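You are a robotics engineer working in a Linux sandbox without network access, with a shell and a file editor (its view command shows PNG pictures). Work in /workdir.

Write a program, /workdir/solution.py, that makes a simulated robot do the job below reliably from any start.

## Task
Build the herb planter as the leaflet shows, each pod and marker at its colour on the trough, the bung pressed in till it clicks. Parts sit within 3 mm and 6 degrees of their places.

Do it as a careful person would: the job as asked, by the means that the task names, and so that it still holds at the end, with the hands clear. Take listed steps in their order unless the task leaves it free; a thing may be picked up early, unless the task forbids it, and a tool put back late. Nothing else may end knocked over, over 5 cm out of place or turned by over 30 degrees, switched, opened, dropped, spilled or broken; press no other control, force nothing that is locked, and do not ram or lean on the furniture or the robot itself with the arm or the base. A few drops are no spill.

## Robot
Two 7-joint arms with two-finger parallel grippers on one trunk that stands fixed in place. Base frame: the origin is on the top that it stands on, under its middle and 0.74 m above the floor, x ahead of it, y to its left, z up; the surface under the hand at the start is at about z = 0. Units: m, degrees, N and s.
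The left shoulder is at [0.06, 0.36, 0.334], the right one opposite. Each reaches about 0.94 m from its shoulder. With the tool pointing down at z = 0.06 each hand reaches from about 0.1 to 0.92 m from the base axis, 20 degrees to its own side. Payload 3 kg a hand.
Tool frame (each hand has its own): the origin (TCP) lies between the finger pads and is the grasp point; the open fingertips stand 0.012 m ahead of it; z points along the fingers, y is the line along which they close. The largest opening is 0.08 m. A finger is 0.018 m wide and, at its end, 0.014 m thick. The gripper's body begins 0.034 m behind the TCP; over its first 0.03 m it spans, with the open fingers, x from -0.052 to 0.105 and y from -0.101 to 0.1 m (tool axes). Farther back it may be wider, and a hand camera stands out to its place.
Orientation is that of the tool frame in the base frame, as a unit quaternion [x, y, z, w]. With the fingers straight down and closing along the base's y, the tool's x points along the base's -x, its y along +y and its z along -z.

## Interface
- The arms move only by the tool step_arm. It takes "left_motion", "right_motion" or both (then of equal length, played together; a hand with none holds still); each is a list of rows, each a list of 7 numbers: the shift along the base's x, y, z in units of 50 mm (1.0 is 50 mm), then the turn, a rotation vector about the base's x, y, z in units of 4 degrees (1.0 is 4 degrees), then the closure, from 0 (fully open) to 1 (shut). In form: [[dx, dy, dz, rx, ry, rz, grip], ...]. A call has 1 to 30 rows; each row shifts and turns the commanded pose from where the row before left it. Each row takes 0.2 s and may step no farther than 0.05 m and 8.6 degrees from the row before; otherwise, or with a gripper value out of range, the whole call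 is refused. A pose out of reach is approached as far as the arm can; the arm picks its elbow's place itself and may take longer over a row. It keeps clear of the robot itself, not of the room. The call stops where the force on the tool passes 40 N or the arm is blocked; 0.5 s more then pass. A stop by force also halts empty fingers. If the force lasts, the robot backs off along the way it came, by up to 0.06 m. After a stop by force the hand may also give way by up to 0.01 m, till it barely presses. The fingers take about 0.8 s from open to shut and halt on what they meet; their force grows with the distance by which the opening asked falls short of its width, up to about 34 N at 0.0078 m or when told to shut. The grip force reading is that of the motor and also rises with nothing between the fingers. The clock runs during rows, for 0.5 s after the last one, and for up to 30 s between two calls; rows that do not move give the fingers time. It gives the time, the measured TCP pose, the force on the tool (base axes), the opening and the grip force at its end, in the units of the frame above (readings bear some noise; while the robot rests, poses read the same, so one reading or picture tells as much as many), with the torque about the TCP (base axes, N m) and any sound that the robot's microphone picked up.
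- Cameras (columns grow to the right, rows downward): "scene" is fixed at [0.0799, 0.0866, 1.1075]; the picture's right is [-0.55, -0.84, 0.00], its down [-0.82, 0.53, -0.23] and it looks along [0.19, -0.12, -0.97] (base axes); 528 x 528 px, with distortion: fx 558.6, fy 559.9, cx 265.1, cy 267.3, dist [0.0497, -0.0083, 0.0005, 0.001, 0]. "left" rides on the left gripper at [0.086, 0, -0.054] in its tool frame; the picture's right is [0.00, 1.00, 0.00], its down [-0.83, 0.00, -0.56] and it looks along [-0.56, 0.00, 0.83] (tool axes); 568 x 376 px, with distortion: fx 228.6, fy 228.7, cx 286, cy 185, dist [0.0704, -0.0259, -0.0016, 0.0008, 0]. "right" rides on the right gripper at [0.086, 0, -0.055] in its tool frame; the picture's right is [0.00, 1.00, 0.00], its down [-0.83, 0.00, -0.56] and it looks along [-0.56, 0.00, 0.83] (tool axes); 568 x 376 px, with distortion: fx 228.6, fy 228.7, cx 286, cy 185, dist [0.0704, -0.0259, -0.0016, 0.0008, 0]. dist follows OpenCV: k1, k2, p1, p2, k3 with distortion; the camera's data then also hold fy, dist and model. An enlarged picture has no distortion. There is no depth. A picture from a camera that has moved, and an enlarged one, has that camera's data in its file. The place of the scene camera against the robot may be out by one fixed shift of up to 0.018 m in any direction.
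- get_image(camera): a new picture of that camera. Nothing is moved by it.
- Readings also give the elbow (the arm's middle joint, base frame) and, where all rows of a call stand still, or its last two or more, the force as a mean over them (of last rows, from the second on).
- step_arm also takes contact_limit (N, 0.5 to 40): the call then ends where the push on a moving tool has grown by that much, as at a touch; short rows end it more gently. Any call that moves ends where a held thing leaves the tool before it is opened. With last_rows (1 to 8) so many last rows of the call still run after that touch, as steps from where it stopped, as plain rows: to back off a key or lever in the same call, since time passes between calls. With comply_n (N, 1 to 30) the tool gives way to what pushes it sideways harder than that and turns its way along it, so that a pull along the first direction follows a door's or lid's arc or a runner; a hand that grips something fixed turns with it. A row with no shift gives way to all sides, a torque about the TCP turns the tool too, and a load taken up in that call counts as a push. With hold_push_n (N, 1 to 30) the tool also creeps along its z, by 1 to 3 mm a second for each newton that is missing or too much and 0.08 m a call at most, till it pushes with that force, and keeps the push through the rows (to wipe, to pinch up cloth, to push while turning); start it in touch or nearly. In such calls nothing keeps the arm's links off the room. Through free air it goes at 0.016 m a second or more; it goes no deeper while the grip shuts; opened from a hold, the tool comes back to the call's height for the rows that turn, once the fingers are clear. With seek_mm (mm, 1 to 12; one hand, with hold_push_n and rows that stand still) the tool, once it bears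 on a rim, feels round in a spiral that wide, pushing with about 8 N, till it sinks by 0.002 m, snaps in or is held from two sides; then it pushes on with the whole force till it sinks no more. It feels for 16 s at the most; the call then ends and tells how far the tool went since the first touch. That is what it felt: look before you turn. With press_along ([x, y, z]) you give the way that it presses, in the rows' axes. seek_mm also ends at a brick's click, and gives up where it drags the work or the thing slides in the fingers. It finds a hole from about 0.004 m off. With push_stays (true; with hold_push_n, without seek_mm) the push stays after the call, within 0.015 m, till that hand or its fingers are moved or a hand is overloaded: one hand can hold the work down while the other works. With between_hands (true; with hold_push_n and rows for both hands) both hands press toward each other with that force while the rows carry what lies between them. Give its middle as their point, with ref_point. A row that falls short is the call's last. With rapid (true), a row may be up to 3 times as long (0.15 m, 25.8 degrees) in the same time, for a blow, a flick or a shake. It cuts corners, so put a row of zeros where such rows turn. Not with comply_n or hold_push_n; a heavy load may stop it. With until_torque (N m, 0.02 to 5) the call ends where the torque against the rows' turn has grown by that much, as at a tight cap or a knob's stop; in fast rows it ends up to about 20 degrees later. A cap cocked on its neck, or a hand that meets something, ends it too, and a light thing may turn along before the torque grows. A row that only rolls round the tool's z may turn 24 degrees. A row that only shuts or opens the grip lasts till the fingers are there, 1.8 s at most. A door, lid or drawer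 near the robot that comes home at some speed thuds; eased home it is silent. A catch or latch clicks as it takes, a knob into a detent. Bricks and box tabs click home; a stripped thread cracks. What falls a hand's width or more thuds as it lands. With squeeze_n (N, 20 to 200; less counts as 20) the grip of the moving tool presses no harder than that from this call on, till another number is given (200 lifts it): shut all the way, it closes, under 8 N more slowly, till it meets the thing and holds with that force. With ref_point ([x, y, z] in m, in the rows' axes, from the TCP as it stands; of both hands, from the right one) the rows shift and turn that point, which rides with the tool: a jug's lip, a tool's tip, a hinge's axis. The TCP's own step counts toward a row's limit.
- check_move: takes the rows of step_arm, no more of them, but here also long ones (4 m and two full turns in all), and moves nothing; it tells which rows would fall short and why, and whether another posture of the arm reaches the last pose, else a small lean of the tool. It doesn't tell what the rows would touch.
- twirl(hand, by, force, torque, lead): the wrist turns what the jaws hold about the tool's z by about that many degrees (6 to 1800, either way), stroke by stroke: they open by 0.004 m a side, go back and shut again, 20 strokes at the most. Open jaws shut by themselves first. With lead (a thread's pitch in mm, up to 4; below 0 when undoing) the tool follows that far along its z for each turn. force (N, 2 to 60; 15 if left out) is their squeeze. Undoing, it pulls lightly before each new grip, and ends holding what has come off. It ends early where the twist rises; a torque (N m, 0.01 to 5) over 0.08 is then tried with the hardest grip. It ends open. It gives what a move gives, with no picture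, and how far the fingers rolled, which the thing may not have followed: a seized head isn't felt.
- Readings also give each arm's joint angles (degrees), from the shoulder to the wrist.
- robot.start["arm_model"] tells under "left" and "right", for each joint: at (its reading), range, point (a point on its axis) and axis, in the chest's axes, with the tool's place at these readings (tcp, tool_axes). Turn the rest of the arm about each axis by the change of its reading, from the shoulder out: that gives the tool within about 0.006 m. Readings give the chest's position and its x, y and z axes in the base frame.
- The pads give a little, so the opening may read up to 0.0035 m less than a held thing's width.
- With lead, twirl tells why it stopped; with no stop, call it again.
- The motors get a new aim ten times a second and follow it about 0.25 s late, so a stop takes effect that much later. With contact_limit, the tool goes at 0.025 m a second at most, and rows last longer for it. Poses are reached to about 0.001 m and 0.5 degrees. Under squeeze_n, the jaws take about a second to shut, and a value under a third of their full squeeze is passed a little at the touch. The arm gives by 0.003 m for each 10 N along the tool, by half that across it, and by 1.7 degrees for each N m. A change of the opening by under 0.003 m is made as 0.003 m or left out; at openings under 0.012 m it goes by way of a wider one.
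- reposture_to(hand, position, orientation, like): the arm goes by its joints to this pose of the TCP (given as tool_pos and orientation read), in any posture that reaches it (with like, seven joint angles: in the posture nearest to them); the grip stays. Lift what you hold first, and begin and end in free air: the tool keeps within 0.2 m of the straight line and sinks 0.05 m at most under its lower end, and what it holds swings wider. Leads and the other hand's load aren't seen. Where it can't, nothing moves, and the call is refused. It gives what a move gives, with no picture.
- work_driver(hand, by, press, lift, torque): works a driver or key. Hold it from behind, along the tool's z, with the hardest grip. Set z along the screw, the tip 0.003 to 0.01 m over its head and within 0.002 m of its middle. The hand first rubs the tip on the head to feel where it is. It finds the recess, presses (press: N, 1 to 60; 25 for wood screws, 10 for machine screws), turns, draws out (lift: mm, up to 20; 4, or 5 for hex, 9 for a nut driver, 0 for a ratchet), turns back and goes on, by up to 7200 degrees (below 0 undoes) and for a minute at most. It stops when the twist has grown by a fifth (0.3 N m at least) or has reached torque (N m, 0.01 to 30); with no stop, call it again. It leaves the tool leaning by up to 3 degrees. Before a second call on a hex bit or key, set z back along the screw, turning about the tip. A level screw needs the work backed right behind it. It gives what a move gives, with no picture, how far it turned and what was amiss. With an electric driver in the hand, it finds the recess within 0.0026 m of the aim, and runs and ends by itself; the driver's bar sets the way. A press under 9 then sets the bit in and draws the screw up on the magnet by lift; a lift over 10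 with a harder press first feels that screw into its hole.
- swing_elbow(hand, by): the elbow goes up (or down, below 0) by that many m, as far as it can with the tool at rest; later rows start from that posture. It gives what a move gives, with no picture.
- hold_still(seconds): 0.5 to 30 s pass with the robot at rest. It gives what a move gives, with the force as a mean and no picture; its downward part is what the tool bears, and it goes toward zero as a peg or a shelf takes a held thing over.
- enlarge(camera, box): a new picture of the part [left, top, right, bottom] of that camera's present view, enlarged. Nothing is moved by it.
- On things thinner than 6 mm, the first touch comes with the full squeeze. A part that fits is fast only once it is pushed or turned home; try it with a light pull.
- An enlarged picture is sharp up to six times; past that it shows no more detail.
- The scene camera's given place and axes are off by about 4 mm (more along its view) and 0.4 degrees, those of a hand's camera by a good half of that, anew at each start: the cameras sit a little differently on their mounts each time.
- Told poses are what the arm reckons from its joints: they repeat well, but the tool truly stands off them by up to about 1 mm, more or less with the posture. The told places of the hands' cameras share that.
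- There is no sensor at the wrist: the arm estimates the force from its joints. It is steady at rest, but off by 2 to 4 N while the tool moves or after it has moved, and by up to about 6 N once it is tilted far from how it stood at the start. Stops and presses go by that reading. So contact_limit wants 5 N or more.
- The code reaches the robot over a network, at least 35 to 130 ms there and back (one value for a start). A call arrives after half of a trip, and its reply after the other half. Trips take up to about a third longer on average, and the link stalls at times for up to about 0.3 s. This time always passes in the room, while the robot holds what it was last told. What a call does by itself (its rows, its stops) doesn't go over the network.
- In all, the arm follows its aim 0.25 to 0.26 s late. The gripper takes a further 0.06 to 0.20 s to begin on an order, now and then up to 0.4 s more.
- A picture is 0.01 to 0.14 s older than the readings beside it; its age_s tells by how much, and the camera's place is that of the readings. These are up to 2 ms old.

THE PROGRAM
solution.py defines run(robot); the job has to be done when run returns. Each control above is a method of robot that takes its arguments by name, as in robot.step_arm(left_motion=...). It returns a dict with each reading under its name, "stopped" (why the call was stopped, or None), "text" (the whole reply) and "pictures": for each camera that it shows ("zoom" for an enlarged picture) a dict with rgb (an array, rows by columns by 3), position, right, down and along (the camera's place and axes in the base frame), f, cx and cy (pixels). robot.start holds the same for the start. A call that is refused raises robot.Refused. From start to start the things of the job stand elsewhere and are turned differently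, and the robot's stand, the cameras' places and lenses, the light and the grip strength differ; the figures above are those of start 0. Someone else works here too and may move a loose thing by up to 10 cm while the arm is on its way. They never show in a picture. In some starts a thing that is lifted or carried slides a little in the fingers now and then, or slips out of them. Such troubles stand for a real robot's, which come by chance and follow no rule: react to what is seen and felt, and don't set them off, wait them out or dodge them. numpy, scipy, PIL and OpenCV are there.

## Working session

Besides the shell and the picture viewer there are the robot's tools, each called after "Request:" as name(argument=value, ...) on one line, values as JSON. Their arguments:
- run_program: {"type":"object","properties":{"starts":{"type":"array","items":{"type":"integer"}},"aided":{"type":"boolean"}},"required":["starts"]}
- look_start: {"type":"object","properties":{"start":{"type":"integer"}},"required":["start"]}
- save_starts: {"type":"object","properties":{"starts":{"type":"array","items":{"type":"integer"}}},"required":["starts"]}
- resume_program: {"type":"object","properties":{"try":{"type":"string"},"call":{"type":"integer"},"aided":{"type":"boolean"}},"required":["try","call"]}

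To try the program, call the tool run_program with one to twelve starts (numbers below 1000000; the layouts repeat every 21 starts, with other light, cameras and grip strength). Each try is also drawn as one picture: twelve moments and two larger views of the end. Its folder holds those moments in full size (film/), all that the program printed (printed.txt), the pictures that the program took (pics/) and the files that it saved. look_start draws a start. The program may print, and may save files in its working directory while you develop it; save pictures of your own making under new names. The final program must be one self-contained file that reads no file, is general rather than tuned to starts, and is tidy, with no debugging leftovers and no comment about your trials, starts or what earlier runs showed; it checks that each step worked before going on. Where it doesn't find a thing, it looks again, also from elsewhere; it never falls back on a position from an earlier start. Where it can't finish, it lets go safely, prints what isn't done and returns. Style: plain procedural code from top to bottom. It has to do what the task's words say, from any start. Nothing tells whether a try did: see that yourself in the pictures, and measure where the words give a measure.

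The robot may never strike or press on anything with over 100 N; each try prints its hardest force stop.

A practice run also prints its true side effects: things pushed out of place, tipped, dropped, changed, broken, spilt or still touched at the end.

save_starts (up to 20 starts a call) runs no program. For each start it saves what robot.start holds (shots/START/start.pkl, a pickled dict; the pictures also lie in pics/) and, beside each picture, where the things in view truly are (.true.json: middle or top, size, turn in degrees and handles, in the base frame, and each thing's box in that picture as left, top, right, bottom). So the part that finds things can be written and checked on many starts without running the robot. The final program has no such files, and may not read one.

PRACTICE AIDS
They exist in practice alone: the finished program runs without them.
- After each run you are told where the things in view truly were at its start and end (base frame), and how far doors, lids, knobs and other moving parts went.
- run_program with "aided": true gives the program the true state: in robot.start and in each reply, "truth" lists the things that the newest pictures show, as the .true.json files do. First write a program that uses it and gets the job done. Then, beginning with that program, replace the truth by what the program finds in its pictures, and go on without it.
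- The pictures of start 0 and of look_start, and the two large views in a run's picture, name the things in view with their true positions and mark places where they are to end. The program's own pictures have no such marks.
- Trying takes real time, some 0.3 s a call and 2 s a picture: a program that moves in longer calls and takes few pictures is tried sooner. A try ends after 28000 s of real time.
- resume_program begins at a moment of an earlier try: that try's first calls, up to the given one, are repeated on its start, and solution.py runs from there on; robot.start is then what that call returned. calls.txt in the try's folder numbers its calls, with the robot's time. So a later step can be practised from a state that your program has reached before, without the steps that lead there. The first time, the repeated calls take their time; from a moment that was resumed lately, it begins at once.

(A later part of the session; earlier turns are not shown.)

Request:
run_program(starts=[3,4,6,8,11,12], aided=true)

```text
start 3: the program ran to its end; ended at 1069 s after 559 calls; force stops 1, the hardest at 40 N; side effects: none; picture: runs/029_start3/film.png
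truly, at the start (base frame, m): herb planter trough middle [0.362, 0.001, 0.041], turned -89.0 degrees; pot plate middle [0.248, -0.002, 0.018], turned -89.0 degrees; pot basket middle [0.248, -0.241, 0.038], turned 85.0 degrees; seedling dome middle [0.24, -0.349, 0.037], turned -83.0 degrees; basil pod middle [0.338, 0.225, 0.042], turned -89.0 degrees; basil marker middle [0.302, 0.289, 0.034], turned -89.0 degrees; pot basket middle [0.351, -0.211, 0.038], turned -97.0 degrees; seedling dome middle [0.368, -0.329, 0.037], turned -89.0 degrees; thyme pod middle [0.482, 0.238, 0.042], turned -60.0 degrees; thyme marker middle [0.357, 0.291, 0.034], turned -89.0 degrees; pot basket middle [0.438, -0.255, 0.038], turned 8.0 degrees; seedling dome middle [0.521, -0.367, 0.034], turned -23.0 degrees; chives pod middle [0.213, 0.228, 0.042], turned -39.0 degrees; chives marker middle [0.247, 0.288, 0.034], turned -89.0 degrees; gauge tube middle [0.26, 0.353, 0.052], turned -89.0 degrees; level float middle [0.325, 0.355, 0.06], turned -89.0 degrees
truly, at the end (base frame, m): herb planter trough middle [0.364, 0.0, 0.041], turned -89.0 degrees; pot plate middle [0.372, 0.0, 0.074], turned -89.0 degrees; pot basket middle [0.373, -0.065, 0.063], turned 92.0 degrees; seedling dome middle [0.372, -0.065, 0.108], turned -24.0 degrees; basil pod middle [0.371, 0.067, 0.071], turned -121.0 degrees; basil marker middle [0.323, 0.066, 0.079], turned -89.0 degrees; pot basket middle [0.372, 0.0, 0.063], turned -67.0 degrees; seedling dome middle [0.371, 0.001, 0.108], turned -88.0 degrees; thyme pod middle [0.372, 0.001, 0.071], turned -37.0 degrees; thyme marker middle [0.324, 0.0, 0.079], turned -89.0 degrees; pot basket middle [0.371, 0.067, 0.063], turned 29.0 degrees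; seedling dome middle [0.371, 0.067, 0.108], turned 60.0 degrees; chives pod middle [0.372, -0.065, 0.071], turned -68.0 degrees; chives marker middle [0.326, -0.066, 0.079], turned -89.0 degrees; gauge tube middle [0.336, -0.122, 0.06], turned -16.0 degrees; level float middle [0.335, -0.122, 0.068], turned 109.0 degrees
65 [-0.01 -0.03 -0.74 -0.46  0.76  0.  ] 
[ 951 153] == post: left cost 6 lean 0 yaw 176 at [426. 294.  10.   0.  71.]  (1s)
[ 963 154]    refit 0.46 (was 0.84) [-0.04 -0.72 -0.59] tilt 0.0 free 0.46/0.3
[ 968 155]    refit 0.52 (was 0.84) [-0.07  0.1   0.26] tilt 0.0 free 0.52/0.3
[ 976 155]    held 14.0 [-0.05  0.32  0.19  0.12  0.09 -0.01]
[ 980 157]    in hand 0.70 bottom [-0.14 -0.27  0.27] top [-0.31  0.34  0.27] turn [ 0.2   0.06 -0.  ]
[ 980 157]    trough 0.75 [-0.87  0.18 -0.56  0.04]
[ 982 159]    in hand 0.74 bottom [-0.01  0.04  0.04] top [0.06 0.   0.04] turn [-0.01 -0.03 -0.  ]
[ 982 159]    trough 0.85 [0.03 0.19 0.06 0.01]
[ 989 159]    sink left -0.2 F [-0.8 -1.   3.9] off [ 0.15 -0.4 ] at [148.57   8.2   17.85] open 14.0
[ 993 160]    trough 0.87 [-0.16  0.12 -0.2   0.01]
[ 993 160]    confirm 0.92 [ 0.09 -0.59 -0.18 -0.45 -0.13  0.  ] 
[ 993 160] == post: left cost 6 lean 0 yaw 122 at [425. 359.  10.   0.  32.]  (0s)
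[ 998 161]    refit 0.39 (was 0.91) [ 0.33 -1.   -0.8 ] tilt 0.1 free 0.39/1.5
[1003 162]    refit 0.44 (was 0.91) [-0.    0.22  0.29] tilt 0.1 free 0.44/0.4
[1011 162]    held 13.8 [-0.29 -0.07 -0.02 -0.03  0.02  0.12]
[1013 164]    in hand 0.73 bottom [-0.39  0.19  0.04] top [-0.42  0.27  0.04] turn [0.03 0.01 0.  ]
[1013 164]    trough 0.74 [ 0.73 -0.92  0.38 -0.1 ]
[1016 166]    in hand 0.73 bottom [-0.    0.    0.04] top [-0.12 -0.01  0.04] turn [-0.    0.04  0.  ]
[1016 166]    trough 0.82 [-0.13  0.26  0.04 -0.02]
[1024 166]    sink left -0.0 F [-0.9 -0.5  5.1] off [ 0.51 -0.24] at [-147.69    8.74   17.97] open 13.8
[1028 167]    trough 0.85 [ 0.02  0.31 -0.29  0.07]
[1028 167]    confirm 0.92 [-0.91  0.69  0.02  0.33  0.07 -0.  ] 
[1028 167] == bar: left cost 6 lean 0 yaw 91 at [478.   5.  49.   0. -89.]  (0s)
[1032 168]    refit 0.66 (was 0.87) [ 0.32 -0.4  -0.21] tilt 0.1 free 0.66/0.3
[1038 169]    refit 0.56 (was 0.87) [ 0.21 -0.11  0.01] tilt 0.1 free 0.56/0.7
[1047 169]    held 31.5 [-0.16  0.13  0.33  0.17 -0.1   0.05]
[1051 170]    trough 0.78 [-0.26 -0.17 -0.23  0.01]
[1053 171]    in hand 0.31 bottom [-0.87  0.67  0.07] top [-0.87  0.67  0.07] turn [ 0.01  0.01 -0.18]
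[1055 172]    in hand 0.32 bottom [0.1  0.   0.08] top [ 0.09 -0.    0.08] turn [-0.01  0.08 -0.  ]
[1060 172]    sink left -1.0 F [1.3 0.2 1.1] off [ 0.01 -0.02] at [  0.07   8.   175.45] open 31.5
[1063 173]    trough 0.82 [0.1  0.15 0.16 0.  ]
[1063 173]    confirm 0.62 [ 0.66 -0.   -1.09  0.05 -0.02  0.12] 
The planter is built.
cpu 135

start 4: the program ran to its end; ended at 729 s after 396 calls; force stops 0; side effects: none; picture: runs/029_start4/film.png
truly, at the start (base frame, m): herb planter trough middle [0.308, -0.08, 0.041], turned -90.0 degrees; pot plate middle [0.194, -0.08, 0.018], turned -90.0 degrees; pot basket middle [0.22, -0.325, 0.038], turned -173.0 degrees; seedling dome middle [0.161, -0.44, 0.037], turned 2.0 degrees; basil pod middle [0.29, 0.145, 0.042], turned -90.0 degrees; basil marker middle [0.255, 0.21, 0.034], turned -90.0 degrees; pot basket middle [0.307, -0.315, 0.038], turned -90.0 degrees; seedling dome middle [0.269, -0.481, 0.034], turned -12.0 degrees; thyme pod middle [0.441, 0.188, 0.042], turned 0.0 degrees; thyme marker middle [0.31, 0.21, 0.034], turned -90.0 degrees; pot basket middle [0.383, -0.302, 0.038], turned -65.0 degrees; seedling dome middle [0.446, -0.415, 0.037], turned 79.0 degrees; chives pod middle [0.197, 0.086, 0.042], turned 35.0 degrees; chives marker middle [0.2, 0.21, 0.034], turned -90.0 degrees; gauge tube middle [0.215, 0.275, 0.052], turned -90.0 degrees; level float middle [0.28, 0.275, 0.06], turned -90.0 degrees
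truly, at the end (base frame, m): herb planter trough middle [0.308, -0.08, 0.041], turned -90.0 degrees; pot plate middle [0.316, -0.08, 0.074], turned -90.0 degrees; pot basket middle [0.316, -0.146, 0.063], turned -131.0 degrees; seedling dome middle [0.315, -0.146, 0.108], turned 60.0 degrees; basil pod middle [0.316, -0.014, 0.071], turned -105.0 degrees; basil marker middle [0.269, -0.014, 0.079], turned -90.0 degrees; pot basket middle [0.316, -0.08, 0.063], turned -105.0 degrees; seedling dome middle [0.316, -0.079, 0.108], turned 93.0 degrees; thyme pod middle [0.315, -0.08, 0.071], turned -30.0 degrees; thyme marker middle [0.269, -0.08, 0.079], turned -90.0 degrees; pot basket middle [0.317, -0.014, 0.063], turned -74.0 degrees; seedling dome middle [0.317, -0.013, 0.108], turned 148.0 degrees; chives pod middle [0.316, -0.145, 0.071], turned 65.0 degrees; chives marker middle [0.2, 0.21, 0.034], turned -90.0 degrees; gauge tube middle [0.215, 0.275, 0.052], turned -90.0 degrees; level float middle [0.28, 0.275, 0.06], turned -90.0 degrees
 way down.
[ 656 118] == yellow marker: right cost 41 lean 15 yaw 0 at [199. 208.  10.   0. -90.]  (1s)
[ 661 119]    refit 0.54 (was 0.85) [ 0.41 -0.27  0.02] tilt 0.1 free 0.53/0.7
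[ 666 120]    refit 0.70 (was 0.85) [-0.01 -0.03  0.25] tilt 0.1 free 0.70/0.7
[ 667 120]      stopped: None {'right hand out of reach, approached as far as the arm can': "row 4 (row 4: the arm would meet the robot's body; short by 0.004 m and 0.0 degrees)"}
Setback: the right hand was held up on its way down.
[ 669 120] == yellow marker: right cost 41 lean 15 yaw 0 at [200. 208.  10.   0. -90.]  (1s)
[ 674 121]    refit 0.57 (was 0.85) [-0.16  0.05 -0.16] tilt 0.1 free 0.57/0.6
[ 678 122]    refit 0.71 (was 0.85) [-0.03 -0.02  0.31] tilt 0.1 free 0.71/0.8
[ 680 122]      stopped: None {'right hand out of reach, approached as far as the arm can': "row 4 (row 4: the arm would meet the robot's body; short by 0.003 m and 0.0 degrees)"}
Setback: the right hand was held up on its way down.
[ 682 122] == yellow marker: right cost 41 lean 15 yaw 0 at [200. 208.  10.   0. -90.]  (1s)
[ 687 123]    refit 0.54 (was 0.85) [ 0.11  0.03 -0.26] tilt 0.1 free 0.54/0.6
[ 691 124]    refit 0.71 (was 0.85) [-0.11  0.06  0.09] tilt 0.1 free 0.71/0.8
[ 693 124]      stopped: None {'right hand out of reach, approached as far as the arm can': "row 4 (row 4: the arm would meet the robot's body; short by 0.003 m and 0.0 degrees)"}
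Setback: the right hand was held up on its way down.
[ 695 124] == yellow marker: right cost 41 lean 15 yaw 0 at [200. 208.  10.   0. -90.]  (1s)
[ 699 125]    refit 0.55 (was 0.85) [ 0.18 -0.34 -0.08] tilt 0.1 free 0.55/0.6
[ 704 126]    refit 0.68 (was 0.85) [-0.07  0.19  0.25] tilt 0.1 free 0.68/0.9
[ 706 126]      stopped: None {'right hand out of reach, approached as far as the arm can': "row 5 (row 5: the arm would meet the robot's body; short by 0.004 m and 0.0 degrees)"}
Setback: the right hand was held up on its way down.
[ 708 126] == yellow marker: right cost 41 lean 15 yaw 0 at [200. 208.  10.   0. -90.]  (1s)
[ 713 127]    refit 0.57 (was 0.85) [-0.3   0.14 -0.29] tilt 0.1 free 0.57/0.6
[ 717 128]    refit 0.72 (was 0.85) [ 0.06  0.1  -0.07] tilt 0.1 free 0.72/0.7
[ 719 128]      stopped: None {'right hand out of reach, approached as far as the arm can': "row 4 (row 4: the arm would meet the robot's body; short by 0.004 m and 0.0 degrees)"}
Setback: the right hand was held up on its way down.
Not done: yellow marker, bung, tube, float, post, post, bar.
cpu 118

start 6: the program ran to its end; ended at 1097 s after 601 calls; force stops 0; side effects: none; picture: runs/029_start6/film.png
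truly, at the start (base frame, m): herb planter trough middle [0.289, -0.176, 0.041], turned -87.0 degrees; pot plate middle [0.157, -0.114, 0.018], turned -88.0 degrees; pot basket middle [0.186, -0.359, 0.038], turned 76.0 degrees; basil pod middle [0.26, 0.048, 0.042], turned -87.0 degrees; basil marker middle [0.222, 0.111, 0.034], turned -87.0 degrees; pot basket middle [0.3, -0.41, 0.038], turned -87.0 degrees; seedling dome middle [0.305, -0.505, 0.037], turned -87.0 degrees; thyme pod middle [0.405, 0.064, 0.042], turned -14.0 degrees; thyme marker middle [0.277, 0.114, 0.034], turned -87.0 degrees; pot basket middle [0.439, -0.386, 0.038], turned -69.0 degrees; chives pod middle [0.185, 0.044, 0.042], turned -87.0 degrees; chives marker middle [0.167, 0.109, 0.034], turned -87.0 degrees; gauge tube middle [0.179, 0.174, 0.052], turned -87.0 degrees; level float middle [0.244, 0.178, 0.06], turned -87.0 degrees; lamp post middle [0.347, 0.118, 0.095], turned -87.0 degrees; lamp post middle [0.343, 0.183, 0.095], turned -87.0 degrees
truly, at the end (base frame, m): herb planter trough middle [0.289, -0.176, 0.041], turned -87.0 degrees; pot plate middle [0.297, -0.175, 0.074], turned -87.0 degrees; pot basket middle [0.3, -0.241, 0.063], turned 139.0 degrees; seedling dome middle [0.301, -0.241, 0.108], turned -124.0 degrees; basil pod middle [0.294, -0.109, 0.071], turned -65.0 degrees; basil marker middle [0.247, -0.112, 0.079], turned -87.0 degrees; pot basket middle [0.297, -0.175, 0.063], turned -28.0 degrees; seedling dome middle [0.297, -0.175, 0.108], turned -23.0 degrees; thyme pod middle [0.296, -0.175, 0.071], turned 29.0 degrees; thyme marker middle [0.25, -0.178, 0.079], turned -87.0 degrees; pot basket middle [0.294, -0.11, 0.063], turned -10.0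 degrees; seedling dome middle [0.294, -0.109, 0.108], turned 76.0 degrees; chives pod middle [0.301, -0.241, 0.071], turned -40.0 degrees; chives marker middle [0.254, -0.244, 0.079], turned -87.0 degrees; gauge tube middle [0.266, -0.298, 0.06], turned 85.0 degrees; level float middle [0.266, -0.298, 0.068], turned -13.0 degrees
3 -0.12  0.21  0.35 -0.4   0.  ] 
[ 965 160] == post: left cost 10 lean 0 yaw -122 at [347. 119.  10.   0.  13.]  (2s)
[ 972 161]    refit 0.40 (was 0.70) [-1.26 -0.75 -0.9 ] tilt 0.1 free 0.40/0.1
[ 977 162]    refit 0.47 (was 0.70) [ 0.22 -0.1  -0.09] tilt 0.1 free 0.47/0.1
[ 985 162]    held 13.6 [ 0.41  0.43  0.04  0.17 -0.07 -0.12]
[ 990 164]    in hand 0.65 bottom [-0.71 -0.23  0.22] top [-0.81 -0.    0.22] turn [0.08 0.03 0.  ]
[ 990 164]    trough 0.66 [-0.71  0.64 -0.4   0.04]
[ 993 166]    in hand 0.61 bottom [0.21 0.01 0.  ] top [-0.07  0.01  0.  ] turn [ 0.    0.09 -0.  ]
[ 993 166]    trough 0.77 [-0.04 -0.21 -0.07  0.04]
[ 999 166]    sink left -0.7 F [ 0.9 -0.5  4. ] off [-0.35 -0.09] at [148.25   7.71  17.33] open 13.6
[1003 167]    trough 0.83 [ 0.05 -0.18  0.    0.08]
[1003 167]    confirm 0.78 [ 1.06  0.04 -0.55 -0.11 -0.36  0.  ] 
[1003 167] == post: right cost 6 lean 0 yaw -70 at [344. 184.  10.   0.   5.]  (0s)
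[1017 168]    refit 0.52 (was 0.80) [-1.19  0.01  0.06] tilt 0.0 free 0.52/0.1
[1022 169]    refit 0.60 (was 0.80) [ 0.    0.38 -0.73] tilt 0.0 free 0.59/0.3
[1029 169]    held 14.0 [-0.44 -0.01 -0.06 -0.    0.18  0.03]
[1032 171]    in hand 0.67 bottom [ 0.16 -0.11  0.46] top [-0.23 -0.07  0.46] turn [0.01 0.13 0.  ]
[1032 171]    trough 0.68 [ 0.11 -1.01 -0.52 -0.11]
[1035 173]    in hand 0.71 bottom [-0.    0.06  0.02] top [ 0.03 -0.01  0.02] turn [-0.03 -0.01  0.  ]
[1035 173]    trough 0.79 [0.07 0.15 0.04 0.01]
[1043 173]    sink left -0.1 F [-1.9  0.   3.5] off [0.63 0.26] at [-147.97    8.79   17.85] open 14.0
[1046 174]    trough 0.84 [ 0.05 -0.2   0.06 -0.05]
[1046 174]    confirm 0.84 [ 0.07 -0.27 -0.47 -0.35 -0.08  0.  ] 
[1046 174] == bar: left cost 6 lean 0 yaw 93 at [ 407. -168.   49.    0.  -87.]  (0s)
[1060 175]    refit 0.57 (was 0.74) [-0.56 -0.33 -0.27] tilt 0.1 free 0.57/0.6
[1065 176]    refit 0.54 (was 0.74) [ 0.08 -0.14 -0.07] tilt 0.1 free 0.54/0.5
[1073 176]    held 31.6 [ 0.15 -0.19 -0.13 -0.16 -0.07 -0.07]
[1077 177]    trough 0.70 [-0.57  1.35  0.05  0.09]
[1079 178]    in hand 0.32 bottom [-0.4  -0.21 -0.34] top [-0.36 -0.23 -0.34] turn [-0.07 -0.19  0.14]
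[1081 179]    in hand 0.31 bottom [ 0.02 -0.03 -0.  ] top [ 0.02 -0.02 -0.  ] turn [ 0.04 -0.    0.01]
[1085 179]    sink left -1.1 F [0.  0.5 0.7] off [0.06 0.46] at [ -0.4    8.08 175.44] open 31.6
[1089 180]    trough 0.72 [ 0.08 -0.14 -0.05 -0.04]
[1089 180]    confirm 0.47 [ 0.46 -0.01 -0.57  0.14 -0.43  0.18] 
The planter is built.
cpu 143

start 8: the program ran to its end; ended at 1029 s after 538 calls; force stops 0; side effects: none; picture: runs/029_start8/film.png
truly, at the start (base frame, m): herb planter trough middle [0.354, -0.04, 0.041], turned -87.0 degrees; pot plate middle [0.24, -0.046, 0.018], turned -87.0 degrees; pot basket middle [0.263, -0.272, 0.038], turned -34.0 degrees; seedling dome middle [0.227, -0.433, 0.033], turned 88.0 degrees; basil pod middle [0.288, 0.164, 0.042], turned -133.0 degrees; basil marker middle [0.285, 0.247, 0.034], turned -87.0 degrees; pot basket middle [0.376, -0.298, 0.038], turned 88.0 degrees; seedling dome middle [0.371, -0.408, 0.037], turned -134.0 degrees; thyme pod middle [0.473, 0.17, 0.042], turned 17.0 degrees; thyme marker middle [0.34, 0.25, 0.034], turned -87.0 degrees; pot basket middle [0.457, -0.27, 0.038], turned -87.0 degrees; seedling dome middle [0.495, -0.399, 0.037], turned -59.0 degrees; chives pod middle [0.226, 0.124, 0.042], turned 90.0 degrees; chives marker middle [0.23, 0.244, 0.034], turned -87.0 degrees; gauge tube middle [0.241, 0.309, 0.052], turned -87.0 degrees; level float middle [0.306, 0.313, 0.06], turned -87.0 degrees
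truly, at the end (base frame, m): herb planter trough middle [0.352, -0.039, 0.041], turned -86.0 degrees; pot plate middle [0.36, -0.039, 0.074], turned -86.0 degrees; pot basket middle [0.364, -0.105, 0.063], turned -20.0 degrees; seedling dome middle [0.364, -0.105, 0.108], turned 170.0 degrees; basil pod middle [0.356, 0.027, 0.071], turned -139.0 degrees; basil marker middle [0.309, 0.024, 0.079], turned -86.0 degrees; pot basket middle [0.36, -0.04, 0.063], turned 143.0 degrees; seedling dome middle [0.36, -0.04, 0.108], turned -132.0 degrees; thyme pod middle [0.36, -0.039, 0.071], turned -1.0 degrees; thyme marker middle [0.313, -0.042, 0.079], turned -86.0 degrees; pot basket middle [0.355, 0.027, 0.063], turned -48.0 degrees; seedling dome middle [0.356, 0.027, 0.108], turned -18.0 degrees; chives pod middle [0.364, -0.105, 0.071], turned 71.0 degrees; chives marker middle [0.317, -0.107, 0.079], turned -86.0 degrees; gauge tube middle [0.33, -0.162, 0.06], turned -50.0 degrees; level float middle [0.33, -0.163, 0.068], turned 107.0 degrees
0.06  0.03 -0.03] turn [ 0.05 -0.02  0.  ]
[ 905 145]    trough 0.83 [ 0.27 -0.13 -0.04  0.04]
[ 913 145]    sink left -0.2 F [0.3 0.3 3.1] off [ 0.31 -0.66] at [148.21   8.21  17.78] open 13.6
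[ 916 146]    trough 0.80 [-0.47 -0.1   0.13 -0.02]
[ 916 146]    confirm 0.78 [-0.22 -0.22 -0.66 -0.35  0.3  -0.  ] 
[ 916 146] == post: left cost 6 lean 0 yaw -160 at [408. 317.  10.   0. -55.]  (0s)
[ 922 147]    refit 0.44 (was 0.86) [ 0.05  0.69 -0.44] tilt 0.1 free 0.44/0.1
[ 927 148]    refit 0.47 (was 0.86) [-0.04 -0.04  0.24] tilt 0.1 free 0.47/0.3
[ 935 148]    held 13.9 [ 0.22 -0.12 -0.02 -0.05  0.09 -0.08]
[ 938 150]    in hand 0.68 bottom [0.15 0.3  0.22] top [-0.56 -0.01  0.22] turn [-0.1   0.24  0.  ]
[ 938 150]    trough 0.70 [ 0.31 -1.13  0.24 -0.06]
[ 941 152]    in hand 0.66 bottom [ 0.17 -0.04 -0.04] top [ 0.09 -0.02 -0.04] turn [0.01 0.03 0.  ]
[ 941 152]    trough 0.80 [ 0.21 -0.09  0.15 -0.02]
[ 948 152]    sink left -0.4 F [0.5 0.7 2.5] off [1.03 0.16] at [-148.19    8.91   17.57] open 13.9
[ 952 153]    trough 0.76 [ 0.1  -0.29  0.42  0.02]
[ 952 153]    confirm 0.84 [-0.66  0.66 -0.45 -0.03  0.13 -0.  ] 
[ 952 153] == bar: left cost 5 lean 0 yaw 93 at [472. -34.  50.   0. -87.]  (0s)
[ 959 154]    refit 0.63 (was 0.75) [ 0.23  0.   -0.63] tilt 0.1 free 0.63/0.4
[ 964 155]    refit 0.60 (was 0.75) [ 0.04 -0.2  -0.19] tilt 0.1 free 0.60/0.3
[ 971 155]      stopped: stopped in row 10 (left hand): the held thing left the tool 
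[ 971 155]    held 31.6 [ 0.19  0.11  0.39 -0.24 -0.18  0.08]
Setback: the bar has slipped out of the fingers.
[ 974 155] search bar [360.59 -40.46 223.78]
[ 981 159]   found (array([472.3 , -32.14,  49.77,   0.11, -87.49]), '0.80')
[ 981 159] == bar: left cost 5 lean 0 yaw 93 at [472. -32.  50.   0. -87.]  (0s)
[ 992 160]    refit 0.62 (was 0.80) [-0.49  0.72  0.28] tilt 0.1 free 0.62/0.3
[ 997 161]    refit 0.58 (was 0.80) [ 0.06 -0.23 -0.17] tilt 0.1 free 0.58/0.3
[1005 161]    held 31.6 [-0.07 -0.22  0.4  -0.08 -0.34 -0.1 ]
[1009 162]    trough 0.76 [-0.22  0.48 -0.35  0.06]
[1011 163]    in hand 0.31 bottom [-0.4  -0.1   0.18] top [-0.39 -0.11  0.18] turn [-0.05 -0.05  0.08]
[1014 164]    in hand 0.32 bottom [ 0.03 -0.02  0.11] top [ 0.03 -0.01  0.11] turn [0.06 0.03 0.01]
[1018 164]    sink left -1.3 F [-0.1  1.2  0.5] off [0.26 0.27] at [ -0.23   8.21 174.98] open 31.6
[1022 165]    trough 0.75 [-0.03  0.05 -0.07 -0.05]
[1022 165]    confirm 0.55 [ 0.66  0.27 -0.95 -0.01 -0.05  0.13] 
The planter is built.
cpu 126

start 11: the program ran to its end; ended at 918 s after 491 calls; force stops 0; side effects: none; picture: runs/029_start11/film.png
truly, at the start (base frame, m): herb planter trough middle [0.352, -0.138, 0.041], turned -88.0 degrees; pot plate middle [0.238, -0.142, 0.018], turned -88.0 degrees; pot basket middle [0.195, -0.36, 0.032], turned 68.0 degrees; seedling dome middle [0.236, -0.485, 0.037], turned -44.0 degrees; basil pod middle [0.326, 0.086, 0.042], turned -88.0 degrees; basil marker middle [0.289, 0.15, 0.034], turned -88.0 degrees; pot basket middle [0.36, -0.373, 0.038], turned -88.0 degrees; seedling dome middle [0.328, -0.45, 0.037], turned 167.0 degrees; thyme pod middle [0.487, 0.135, 0.042], turned -33.0 degrees; thyme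 marker middle [0.344, 0.152, 0.034], turned -88.0 degrees; pot basket middle [0.448, -0.349, 0.038], turned 30.0 degrees; seedling dome middle [0.491, -0.464, 0.037], turned -177.0 degrees; chives pod middle [0.239, 0.047, 0.042], turned 84.0 degrees; chives marker middle [0.234, 0.148, 0.034], turned -88.0 degrees; gauge tube middle [0.247, 0.214, 0.052], turned -88.0 degrees; level float middle [0.312, 0.216, 0.06], turned -88.0 degrees
truly, at the end (base frame, m): herb planter trough middle [0.352, -0.137, 0.041], turned -88.0 degrees; pot plate middle [0.36, -0.136, 0.074], turned -88.0 degrees; pot basket middle [0.363, -0.203, 0.063], turned -11.0 degrees; seedling dome middle [0.364, -0.203, 0.108], turned 42.0 degrees; basil pod middle [0.357, -0.071, 0.071], turned -123.0 degrees; basil marker middle [0.421, -0.416, 0.012], turned 180.0 degrees; pot basket middle [0.361, -0.136, 0.063], turned -40.0 degrees; seedling dome middle [0.361, -0.136, 0.108], turned -136.0 degrees; thyme pod middle [0.36, -0.137, 0.071], turned -40.0 degrees; thyme marker middle [0.344, 0.152, 0.034], turned -88.0 degrees; pot basket middle [0.358, -0.07, 0.063], turned 83.0 degrees; seedling dome middle [0.358, -0.07, 0.108], turned -151.0 degrees; chives pod middle [0.364, -0.203, 0.071], turned 99.0 degrees; chives marker middle [0.234, 0.148, 0.034], turned -88.0 degrees; gauge tube middle [0.247, 0.214, 0.052], turned -88.0 degrees; level float middle [0.312, 0.216, 0.06], turned -88.0 degrees
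(was 0.51) [-0.25  1.06  2.41] tilt 93.5 free 0.66/92.6
[ 784 136]    refit 0.70 (was 0.51) [ 0.18 -0.09 -0.47] tilt 93.6 free 0.70/91.8
[ 793 136]    held 33.3 [ 0.1  -1.37 -0.03  0.24 -0.1   0.2 ]
[ 796 137]    in hand 0.88 bottom [-0.47  0.59  2.3 ] top [-0.44  0.7   0.49] turn [ 0.47 -2.26 -0.13]
[ 802 138]    in hand 0.90 bottom [ 0.05 -0.01 -0.03] top [0.05 0.01 0.01] turn [-0.06  0.05 -0.02]
[ 805 138]    sink left -0.9 F [-1.4 -1.   3.5] off [ 0.76 -0.07] at [259.14  60.61  12.1 ] open 33.0
[ 809 138] == green marker: right cost 82 lean 0 yaw 90 at [ 423. -393.   11.   90.   -0.] STAGE (2s)
[ 814 139]    refit 0.67 (was 0.51) [-0.65  1.1   2.2 ] tilt 93.3 free 0.67/92.4
[ 819 140]    refit 0.72 (was 0.51) [ 0.08 -0.1  -0.12] tilt 93.6 free 0.72/92.3
[ 828 140]    held 33.0 [ 0.04 -1.29 -0.06  0.04 -0.03  0.1 ]
[ 830 141]    in hand 0.87 bottom [-0.93  0.62  2.46] top [-0.89  0.73  0.6 ] turn [ 0.2  -2.31 -0.13]
[ 836 142]    in hand 0.91 bottom [ 0.05 -0.01 -0.03] top [ 0.05 -0.02  0.01] turn [-0.08  0.05  0.01]
[ 839 142]    sink left -0.8 F [-0.6 -1.3  2.2] off [-0.14  0.58] at [258.49  59.77  12.07] open 33.0
[ 844 142] == green marker: right cost 82 lean 0 yaw 90 at [ 422. -393.   11.   90.   -0.] STAGE (2s)
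[ 849 143]    refit 0.67 (was 0.51) [-0.07  0.56  2.19] tilt 93.3 free 0.67/92.3
[ 854 144]    refit 0.71 (was 0.51) [ 0.08 -0.06  0.05] tilt 93.7 free 0.71/92.6
[ 863 144]    held 33.0 [ 0.06 -1.07 -0.19 -0.07 -0.07  0.06]
[ 865 145]    in hand 0.90 bottom [-1.23  0.6   2.84] top [-1.19  0.74  0.91] turn [ 0.2  -2.4  -0.17]
[ 871 146]    in hand 0.91 bottom [ 0.07 -0.   -0.04] top [ 0.07 -0.01  0.03] turn [-0.04  0.09  0.  ]
[ 874 146]    sink left -0.8 F [-2.2 -0.7  2.6] off [0.06 0.64] at [258.37  59.94  12.29] open 33.0
[ 879 146] == green marker: right cost 82 lean 0 yaw 90 at [ 422. -393.   11.   90.   -0.] STAGE (1s)
[ 883 147]    refit 0.67 (was 0.51) [-0.32  0.52  2.35] tilt 93.5 free 0.67/92.5
[ 888 148]    refit 0.69 (was 0.51) [ 0.11 -0.14 -0.41] tilt 93.3 free 0.69/92.1
[ 897 148]    held 33.0 [-0.05 -1.42 -0.28  0.03  0.06 -0.06]
[ 900 149]    in hand 0.82 bottom [-0.8   0.68  1.44] top [-0.78  0.71  0.41] turn [ 0.02 -1.29 -0.04]
[ 905 150]    in hand 0.87 bottom [ 0.06 -0.   -0.  ] top [ 0.06 -0.    0.01] turn [-0.02  0.02 -0.  ]
[ 908 150]    sink left -0.5 F [-0.5 -2.2  3. ] off [0.27 0.28] at [258.8   60.15  12.45] open 33.0
Not done: green marker, purple marker, yellow marker, bung, tube, float, post, post, bar.
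cpu 128

start 12: the program ran to its end; ended at 1117 s after 594 calls; force stops 1, the hardest at 43 N; side effects: none; picture: runs/029_start12/film.png
truly, at the start (base frame, m): herb planter trough middle [0.31, -0.137, 0.041], turned -90.0 degrees; pot plate middle [0.154, -0.081, 0.017], turned -111.0 degrees; pot basket middle [0.216, -0.372, 0.038], turned -90.0 degrees; seedling dome middle [0.173, -0.494, 0.037], turned -143.0 degrees; basil pod middle [0.258, 0.097, 0.042], turned 166.0 degrees; basil marker middle [0.257, 0.153, 0.034], turned -90.0 degrees; pot basket middle [0.308, -0.372, 0.038], turned -90.0 degrees; seedling dome middle [0.293, -0.51, 0.037], turned -44.0 degrees; thyme pod middle [0.417, 0.093, 0.042], turned 3.0 degrees; thyme marker middle [0.312, 0.153, 0.034], turned -90.0 degrees; pot basket middle [0.422, -0.348, 0.038], turned 10.0 degrees; seedling dome middle [0.443, -0.544, 0.032], turned -10.0 degrees; chives pod middle [0.112, 0.122, 0.016], turned 89.0 degrees; chives marker middle [0.202, 0.153, 0.034], turned -90.0 degrees; gauge tube middle [0.217, 0.218, 0.052], turned -90.0 degrees; level float middle [0.282, 0.218, 0.06], turned -90.0 degrees
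truly, at the end (base frame, m): herb planter trough middle [0.31, -0.136, 0.041], turned -90.0 degrees; pot plate middle [0.318, -0.135, 0.074], turned -90.0 degrees; pot basket middle [0.317, -0.202, 0.063], turned -33.0 degrees; seedling dome middle [0.317, -0.202, 0.108], turned -79.0 degrees; basil pod middle [0.319, -0.07, 0.071], turned 176.0 degrees; basil marker middle [0.271, -0.07, 0.079], turned -93.0 degrees; pot basket middle [0.318, -0.135, 0.063], turned -145.0 degrees; seedling dome middle [0.318, -0.135, 0.108], turned 40.0 degrees; thyme pod middle [0.317, -0.136, 0.071], turned -4.0 degrees; thyme marker middle [0.271, -0.136, 0.079], turned -90.0 degrees; pot basket middle [0.318, -0.07, 0.063], turned 49.0 degrees; seedling dome middle [0.318, -0.07, 0.108], turned 111.0 degrees; chives pod middle [0.317, -0.202, 0.071], turned 13.0 degrees; chives marker middle [0.27, -0.202, 0.079], turned -90.0 degrees; gauge tube middle [0.279, -0.257, 0.06], turned -135.0 degrees; level float middle [0.278, -0.257, 0.068], turned -27.0 degrees
s 0.84) [ 0.11 -0.02  0.15] tilt 0.0 free 0.58/0.2
[1018 156]    held 14.0 [-1.08 -0.03  0.13 -0.01  0.24 -0.24]
[1022 158]    in hand 0.65 bottom [ 0.2   0.22 -0.03] top [-0.4   0.54 -0.03] turn [0.11 0.2  0.  ]
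[1022 158]    trough 0.76 [ 1.36  0.34 -0.35 -0.02]
[1025 160]    in hand 0.63 bottom [-0.03  0.03 -0.01] top [ 0.02 -0.01 -0.01] turn [-0.01 -0.01  0.  ]
[1025 160]    trough 0.77 [ 0.11 -0.4   0.71  0.05]
[1032 160]    sink left -0.5 F [ 0.  -1.6  3.5] off [ 0.18 -0.11] at [148.15   8.06  17.54] open 14.0
[1036 161]    trough 0.80 [-0.05 -0.25  0.34 -0.01]
[1036 161]    confirm 0.81 [ 0.46 -0.12 -0.33 -0.1   0.06  0.  ] 
[1036 161] == post: left cost 7 lean 0 yaw -131 at [379. 219.  10.   0. -11.]  (0s)
[1042 162]    refit 0.50 (was 0.91) [ 1.58 -0.07  0.12] tilt 0.0 free 0.49/0.4
[1047 163]    refit 0.53 (was 0.91) [ 0.17 -0.    0.02] tilt 0.0 free 0.53/0.0
[1054 163]    held 14.0 [-0.11 -0.11 -0.05 -0.04 -0.1  -0.11]
[1058 165]    in hand 0.68 bottom [ 0.07  0.03 -0.17] top [-0.35  0.55 -0.17] turn [0.17 0.14 0.  ]
[1058 165]    trough 0.72 [-0.56  1.8  -0.53 -0.1 ]
[1061 167]    in hand 0.61 bottom [0.05 0.08 0.01] top [0.03 0.01 0.01] turn [-0.02  0.01  0.  ]
[1061 167]    trough 0.81 [-0.01 -0.38  0.15 -0.05]
[1068 167]    sink left -0.6 F [ 0.4 -1.4  3.1] off [-0.   -0.34] at [-147.49    8.11   17.38] open 14.0
[1071 168]    trough 0.84 [ 0.08  0.13 -0.05 -0.01]
[1071 168]    confirm 0.82 [ 0.6   0.19 -0.04  0.01 -0.14  0.  ] 
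[1071 168] == bar: left cost 7 lean 0 yaw 90 at [ 425. -137.   49.    0.  -90.]  (0s)
[1078 169]    refit 0.66 (was 0.86) [ 0.35 -1.85 -0.35] tilt 0.1 free 0.66/0.2
[1083 170]    refit 0.62 (was 0.86) [ 0.03 -0.2  -0.03] tilt 0.0 free 0.62/0.1
[1090 170]    held 31.6 [ 0.01 -0.34  0.28  0.08 -0.11 -0.17]
[1095 171]    trough 0.78 [ 0.59 -0.16 -0.19  0.08]
[1097 172]    in hand 0.34 bottom [-0.41  0.46 -0.28] top [-0.4   0.46 -0.28] turn [ 0.   -0.04  0.06]
[1100 173]    in hand 0.34 bottom [0.04 0.04 0.02] top [0.03 0.04 0.02] turn [-0.03  0.04 -0.02]
[1103 173]      stopped: stopped in row 12 (left hand): touch 
[1103 173]    sink left 9.6 F [ 0.1 -2.2 -2.4] off [ 0.52 -0.14] at [  0.13   8.55 185.52] open 31.6
[1105 173]    push moved [ -0.1  -0.9 -10.9] F [ 0.1 -0.3  8. ]
[1106 173]    sink left -1.3 F [ 0.1 -0.2  8.2] off [0.2 0. ] at [  1.21   8.84 176.5 ] open 31.6
[1111 174]    trough 0.72 [ 0.21  0.03 -0.25 -0.01]
[1111 174]    confirm 0.61 [ 0.61  0.94 -1.14 -0.08  0.01  0.04] 
The planter is built.
cpu 163
```

```bash
cd /workdir; cat > dev/sum.sh <<'E'
#!/bin/bash
# anomalies of runs
for d in "$@"; do f=$d/debug.txt; [ -f $f ] || f=$d/printed.txt; echo "--- $d"; grep -E "Setback|STAGE|NO PLAN|search|found|regain|set down|glide|reposture|push moved|OFF|limit|left the tool|thud|Error|out of reach|LOST|Not done" $f | grep -v "push moved .* 30\.\|F .* 29\.\|F .* 30\." | cut -c1-${W:-170}; done
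E
chmod +x dev/sum.sh; dev/sum.sh runs/029_start{3,6,8,12}
```

```text
--- runs/029_start3
[ 106  22]    push moved [ 0.4 -0.2 -0.4] F [-1.5  2.1  9.8]
[ 116  22]      stopped: stopped in row 3 (left hand): the force on the tool passed its limit at 40 N (the readings are from after the stop) {'the left tool went since th
[ 116  22]    push moved [ 2.1  1.4 -5.1] F [-2.8 -0.3  1.2]
[ 595 108]    push moved [-0.3  0.1 -0.3] F [-3.8 -4.  10.4]
[ 604 108]    push moved [  2.4  -2.6 -15.1] F [-3.  -2.4 -0.3]
[ 610 109] == bung: right cost 61 lean 45 yaw -122 at [ 166. -166.   20.  180.  163.] STAGE (13s)
Setback: the bung has turned in the fingers.
Setback: the bung cannot be put there as it is held.
Setback: the bung cannot be put there as it is held.
[ 662 113] set down
Setback: the bung cannot be put there as it is held.
Setback: the bung cannot be put there as it is held.
[ 662 113]    reposture False [-82.   0.  46. 123. -65.   9.  16.] [-103.   25.   56.  165. -131.  -17.   24.]
[ 691 115] == bung: right cost 50 lean 53 yaw 105 at [ 308. -339.   30.  180.    0.] STAGE (12s)
[ 722 117]    reposture False [  16.   -8.   -3.  166.  115.    8. -131.] [ 26. -15. -52. 165.  33.  63.  29.]
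Setback: the bung has turned in the fingers.
Setback: the bung cannot be put there as it is held.
Setback: the bung cannot be put there as it is held.
[ 770 123] set down
Setback: the bung cannot be put there as it is held.
Setback: the bung has turned in the fingers.
Setback: the bung is not where it was.
[ 806 127] search bung [ 388.35 -336.46   22.58]
[ 812 131]   found (array([ 383.46, -351.99,    9.57,    0.01, -115.97]), '0.63')
[ 865 137]    push moved [-0.1 -0.1 -6.1] F [ -9.8 -15.3  28.4]
--- runs/029_start6
[ 107  24]    push moved [ 0.2 -0.2 -1.1] F [-1.1  5.1 12. ]
[ 112  24]    push moved [-0.6  0.2 -5.4] F [-0.5 -0.7 -0.3]
Setback: the basket is not where it was.
[ 184  34] search basket [ 300.7  -409.24   37.19]
[ 195  38]   found (array([ 382.22, -402.83,    9.18,    0.02, -131.  ]), '0.66')
[ 495  95]    reposture False [  0. -24.  -7. 165.  81.  19.  12.] [ -3. -18. -39. 163. 146. -19.  29.]
[ 542 102]    reposture False [ 31.  -9.  32. 144. -85.   3. -29.] [ -34.  -26.   89.  150. -148.  -26. -148.]
[ 546 102]    reposture False [ 31.  -9.  32. 144. -85.   3. -29.] [  -2.  -18.   60.  147. -114.  -12.  -91.]
[ 546 102]    reposture False [ 15. -13.  46. 146. -99.  -4. -60.] [  -2.  -18.   60.  147. -114.  -12.  -91.]
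[ 564 106]    push moved [ 0.2 -0.3  0. ] F [-0.2  4.2 10.8]
[ 570 106]    push moved [ 1.   0.6 -9. ] F [-0.7 -0.3 -0.6]
Setback: the green marker stuck 7 mm short of its seat.
[ 585 110]    push moved [-0.4 -0.4 -1.5] F [2.4 2.7 8.8]
[ 593 110]    push moved [-0.8  0.  -4.1] F [0.3 0.  1.8]
[ 637 120] == tube: right cost 28 lean 7 yaw -169 at [180. 177.  10.   0. -34.] STAGE (4s)
[ 720 126]    reposture False [ 86. -27. -28. 122.  95. -25.  15.] [ 44.  -0.  29. 115.   7.  42. -11.]
[ 722 126]    reposture False [ 86. -27. -28. 122.  95. -25.  15.] [ 63. -14.   2. 118.  52.   9.   1.]
[ 723 126]    reposture False [ 86. -27. -28. 122.  95. -25.  15.] [ 73. -20. -12. 120.  74.  -7.   8.]
[ 747 135] == bung: left cost 44 lean 12 yaw 59 at [ 164. -253.    9.    0.   88.] STAGE (13s)
[ 770 135]    reposture False [ 71. -57. -17. 150. 104.  33.  39.] [ 75. -21. -17. 134. 136.  37.  91.]
--- runs/029_start8
[ 102  22]    push moved [ 0.5 -0.6 -1.4] F [-2.   2.4 15.9]
[ 111  22]    push moved [-2.1  2.6 -4.6] F [-1.9  1.   0. ]
[ 372  65]    reposture True [ 35.   1. -40. 149.   1.  30. -59.] [  9.   1. -14. 149.   0.  30. -59.]
[ 432  78]    push moved [ 0.1  0.3 -0.1] F [-3.9 -2.  10.9]
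[ 451  78]    push moved [ 0.4 -2.1 -1.5] F [-0.7  3.6  6.7]
[ 478  79]    reposture False [ 66.  59.  18.  56.  -0.  60. -65.] [ 50.  18. -34.  83.   1.  82. -48.]
[ 480  79]    reposture False [ 66.  59.  18.  56.  -0.  60. -65.] [ 58.  38.  -8.  70.   0.  71. -57.]
[ 481  79]    reposture False [ 66.  59.  18.  56.  -0.  60. -65.] [ 61.  49.   5.  63.  -1.  65. -60.]
[ 483  79]    reposture False [ 66.  59.  18.  56.  -0.  60. -65.] [ 64.  54.  10.  59.   0.  63. -63.]
[ 486  79]    glide [ 228.02 -433.    167.35]
[ 564  96]    push moved [-0.2  0.1  0. ] F [ 1.  -2.7  8.7]
[ 569  96]    push moved [  0.   -0.4 -15.2] F [-1.3  1.2  1.2]
[ 645 114]    push moved [0.1 0.  0. ] F [-0.8  1.2  7.1]
[ 651 114]    push moved [  2.   -0.9 -16.5] F [-0.5  1.5  1.3]
[ 657 115] == bung: left cost 36 lean 2 yaw 6 at [ 194. -213.   14.   88.  -84.] STAGE (16s)
[ 755 125]    push moved [0.  0.1 0. ] F [-3.9 -2.1 10. ]
[ 767 125]    push moved [ 0.8 -3.1 -4.3] F [-1.7 -1.   2. ]
[ 971 155]      stopped: stopped in row 10 (left hand): the held thing left the tool 
Setback: the bar has slipped out of the fingers.
[ 974 155] search bar [360.59 -40.46 223.78]
[ 981 159]   found (array([472.3 , -32.14,  49.77,   0.11, -87.49]), '0.80')
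--- runs/029_start12
[ 103  22]    push moved [-0.2 -0.2 -0.2] F [0.2 3.4 9.9]
[ 110  22]    push moved [-1.2 -0.4 -5.6] F [2.2 0.5 1.1]
[ 207  37]    reposture False [ 65.  47.  16.  74.  -4.  59. -83.] [  59.   20.    4.  126.   -3.   33. -160.]
[ 208  37]    reposture False [ 65.  47.  16.  74.  -4.  59. -83.] [  60.   34.   12.  100.   -5.   47. -121.]
[ 210  37]    reposture False [ 65.  47.  16.  74.  -4.  59. -83.] [  62.   41.   15.   87.   -6.   54. -101.]
[ 211  37]    reposture False [ 65.  47.  16.  74.  -4.  59. -83.] [ 64.  44.  14.  80.  -4.  57. -92.]
[ 213  37]    glide [ 217.14 -371.88  170.06]
[ 329  58] == yellow pod: right cost 52 lean 32 yaw 174 at [141. 121.  13.  84. -90.] STAGE (16s)
Setback: the yellow pod cannot be put there as it is held.
Setback: the yellow pod cannot be put there as it is held.
Setback: the yellow pod cannot be put there as it is held.
[ 412  64] set down
[ 464  72]    push moved [ 2.1 -0.6 -0.5] F [-0.1 -5.1 14. ]
[ 618 102]    push moved [-0.2 -0.3 -8.4] F [-1.1 -0.7  8.8]
[ 629 102]    push moved [-1.   0.8 -6.1] F [-0.3  0.8  0.7]
[ 697 112]    reposture False [ 28.  -3.  37. 140. -85.   7. -32.] [ -16.  -27.   73.  160. -145.  -24.   26.]
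[ 699 112]    reposture False [ 28.  -3.  37. 140. -85.   7. -32.] [   8.  -15.   53.  150. -114.   -8.   -5.]
[ 721 117]    reposture False [  69.   38.   10.   95.   -8.   48. -107.] [ 68.  24.   4. 119. -29.  36. -85.]
[ 723 117]    reposture False [  69.   38.   10.   95.   -8.   48. -107.] [ 69.  31.   6. 107. -18.  42. -96.]
[ 724 117]    reposture False [  69.   38.   10.   95.   -8.   48. -107.] [  68.   34.   10.  101.  -15.   45. -100.]
[ 726 117]    glide [ 208.65 -308.31  132.87]
Setback: the bung is not where it was.
[ 734 119] search bung [ 201.93 -307.18   21.44]
[ 745 121]   found (array([ 205.05, -393.59,   31.99,  179.96, -176.2 ]), '0.59')
[ 745 121] == bung: right cost 59 lean 53 yaw 154 at [ 205. -394.   32.  180. -176.] STAGE (14s)
[ 784 123]    reposture False [ 58.  14. -49. 156. 138. -25. -41.] [ 36. -13. -41. 156.  68.  42.  -8.]
Setback: the bung has turned in the fingers.
[ 788 124]    reposture False [ 36.  -2. -26. 161. 126. -14. -89.] [ 54.  13. -45. 157. 135. -26. -37.]
Setback: the bung is not where it was.
[ 820 128] search bung [ 354.33 -424.4    23.74]
[ 826 132]   found (array([ 363.73, -429.97,   18.58,   61.96, -116.47]), '0.69')
[ 870 138]    push moved [ 0.   0.3 -1.4] F [-0.8  0.3  8.2]
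[ 901 138]      stopped: stopped in row 2 (right hand): the force on the tool passed its limit at 43 N (the readings are from after the stop) 
[ 924 140]    reposture False [  -7.  -49.   20.  144. -107.  -21.  -66.] [  39.   20.   35.  127.  -24.   24. -165.]
[ 927 140]    reposture False [  -7.  -49.   20.  144. -107.  -21.  -66.] [  15.  -15.   28.  136.  -65.    1. -117.]
[1105 173]    push moved [ -0.1  -0.9 -10.9] F [ 0.1 -0.3  8. ]
```

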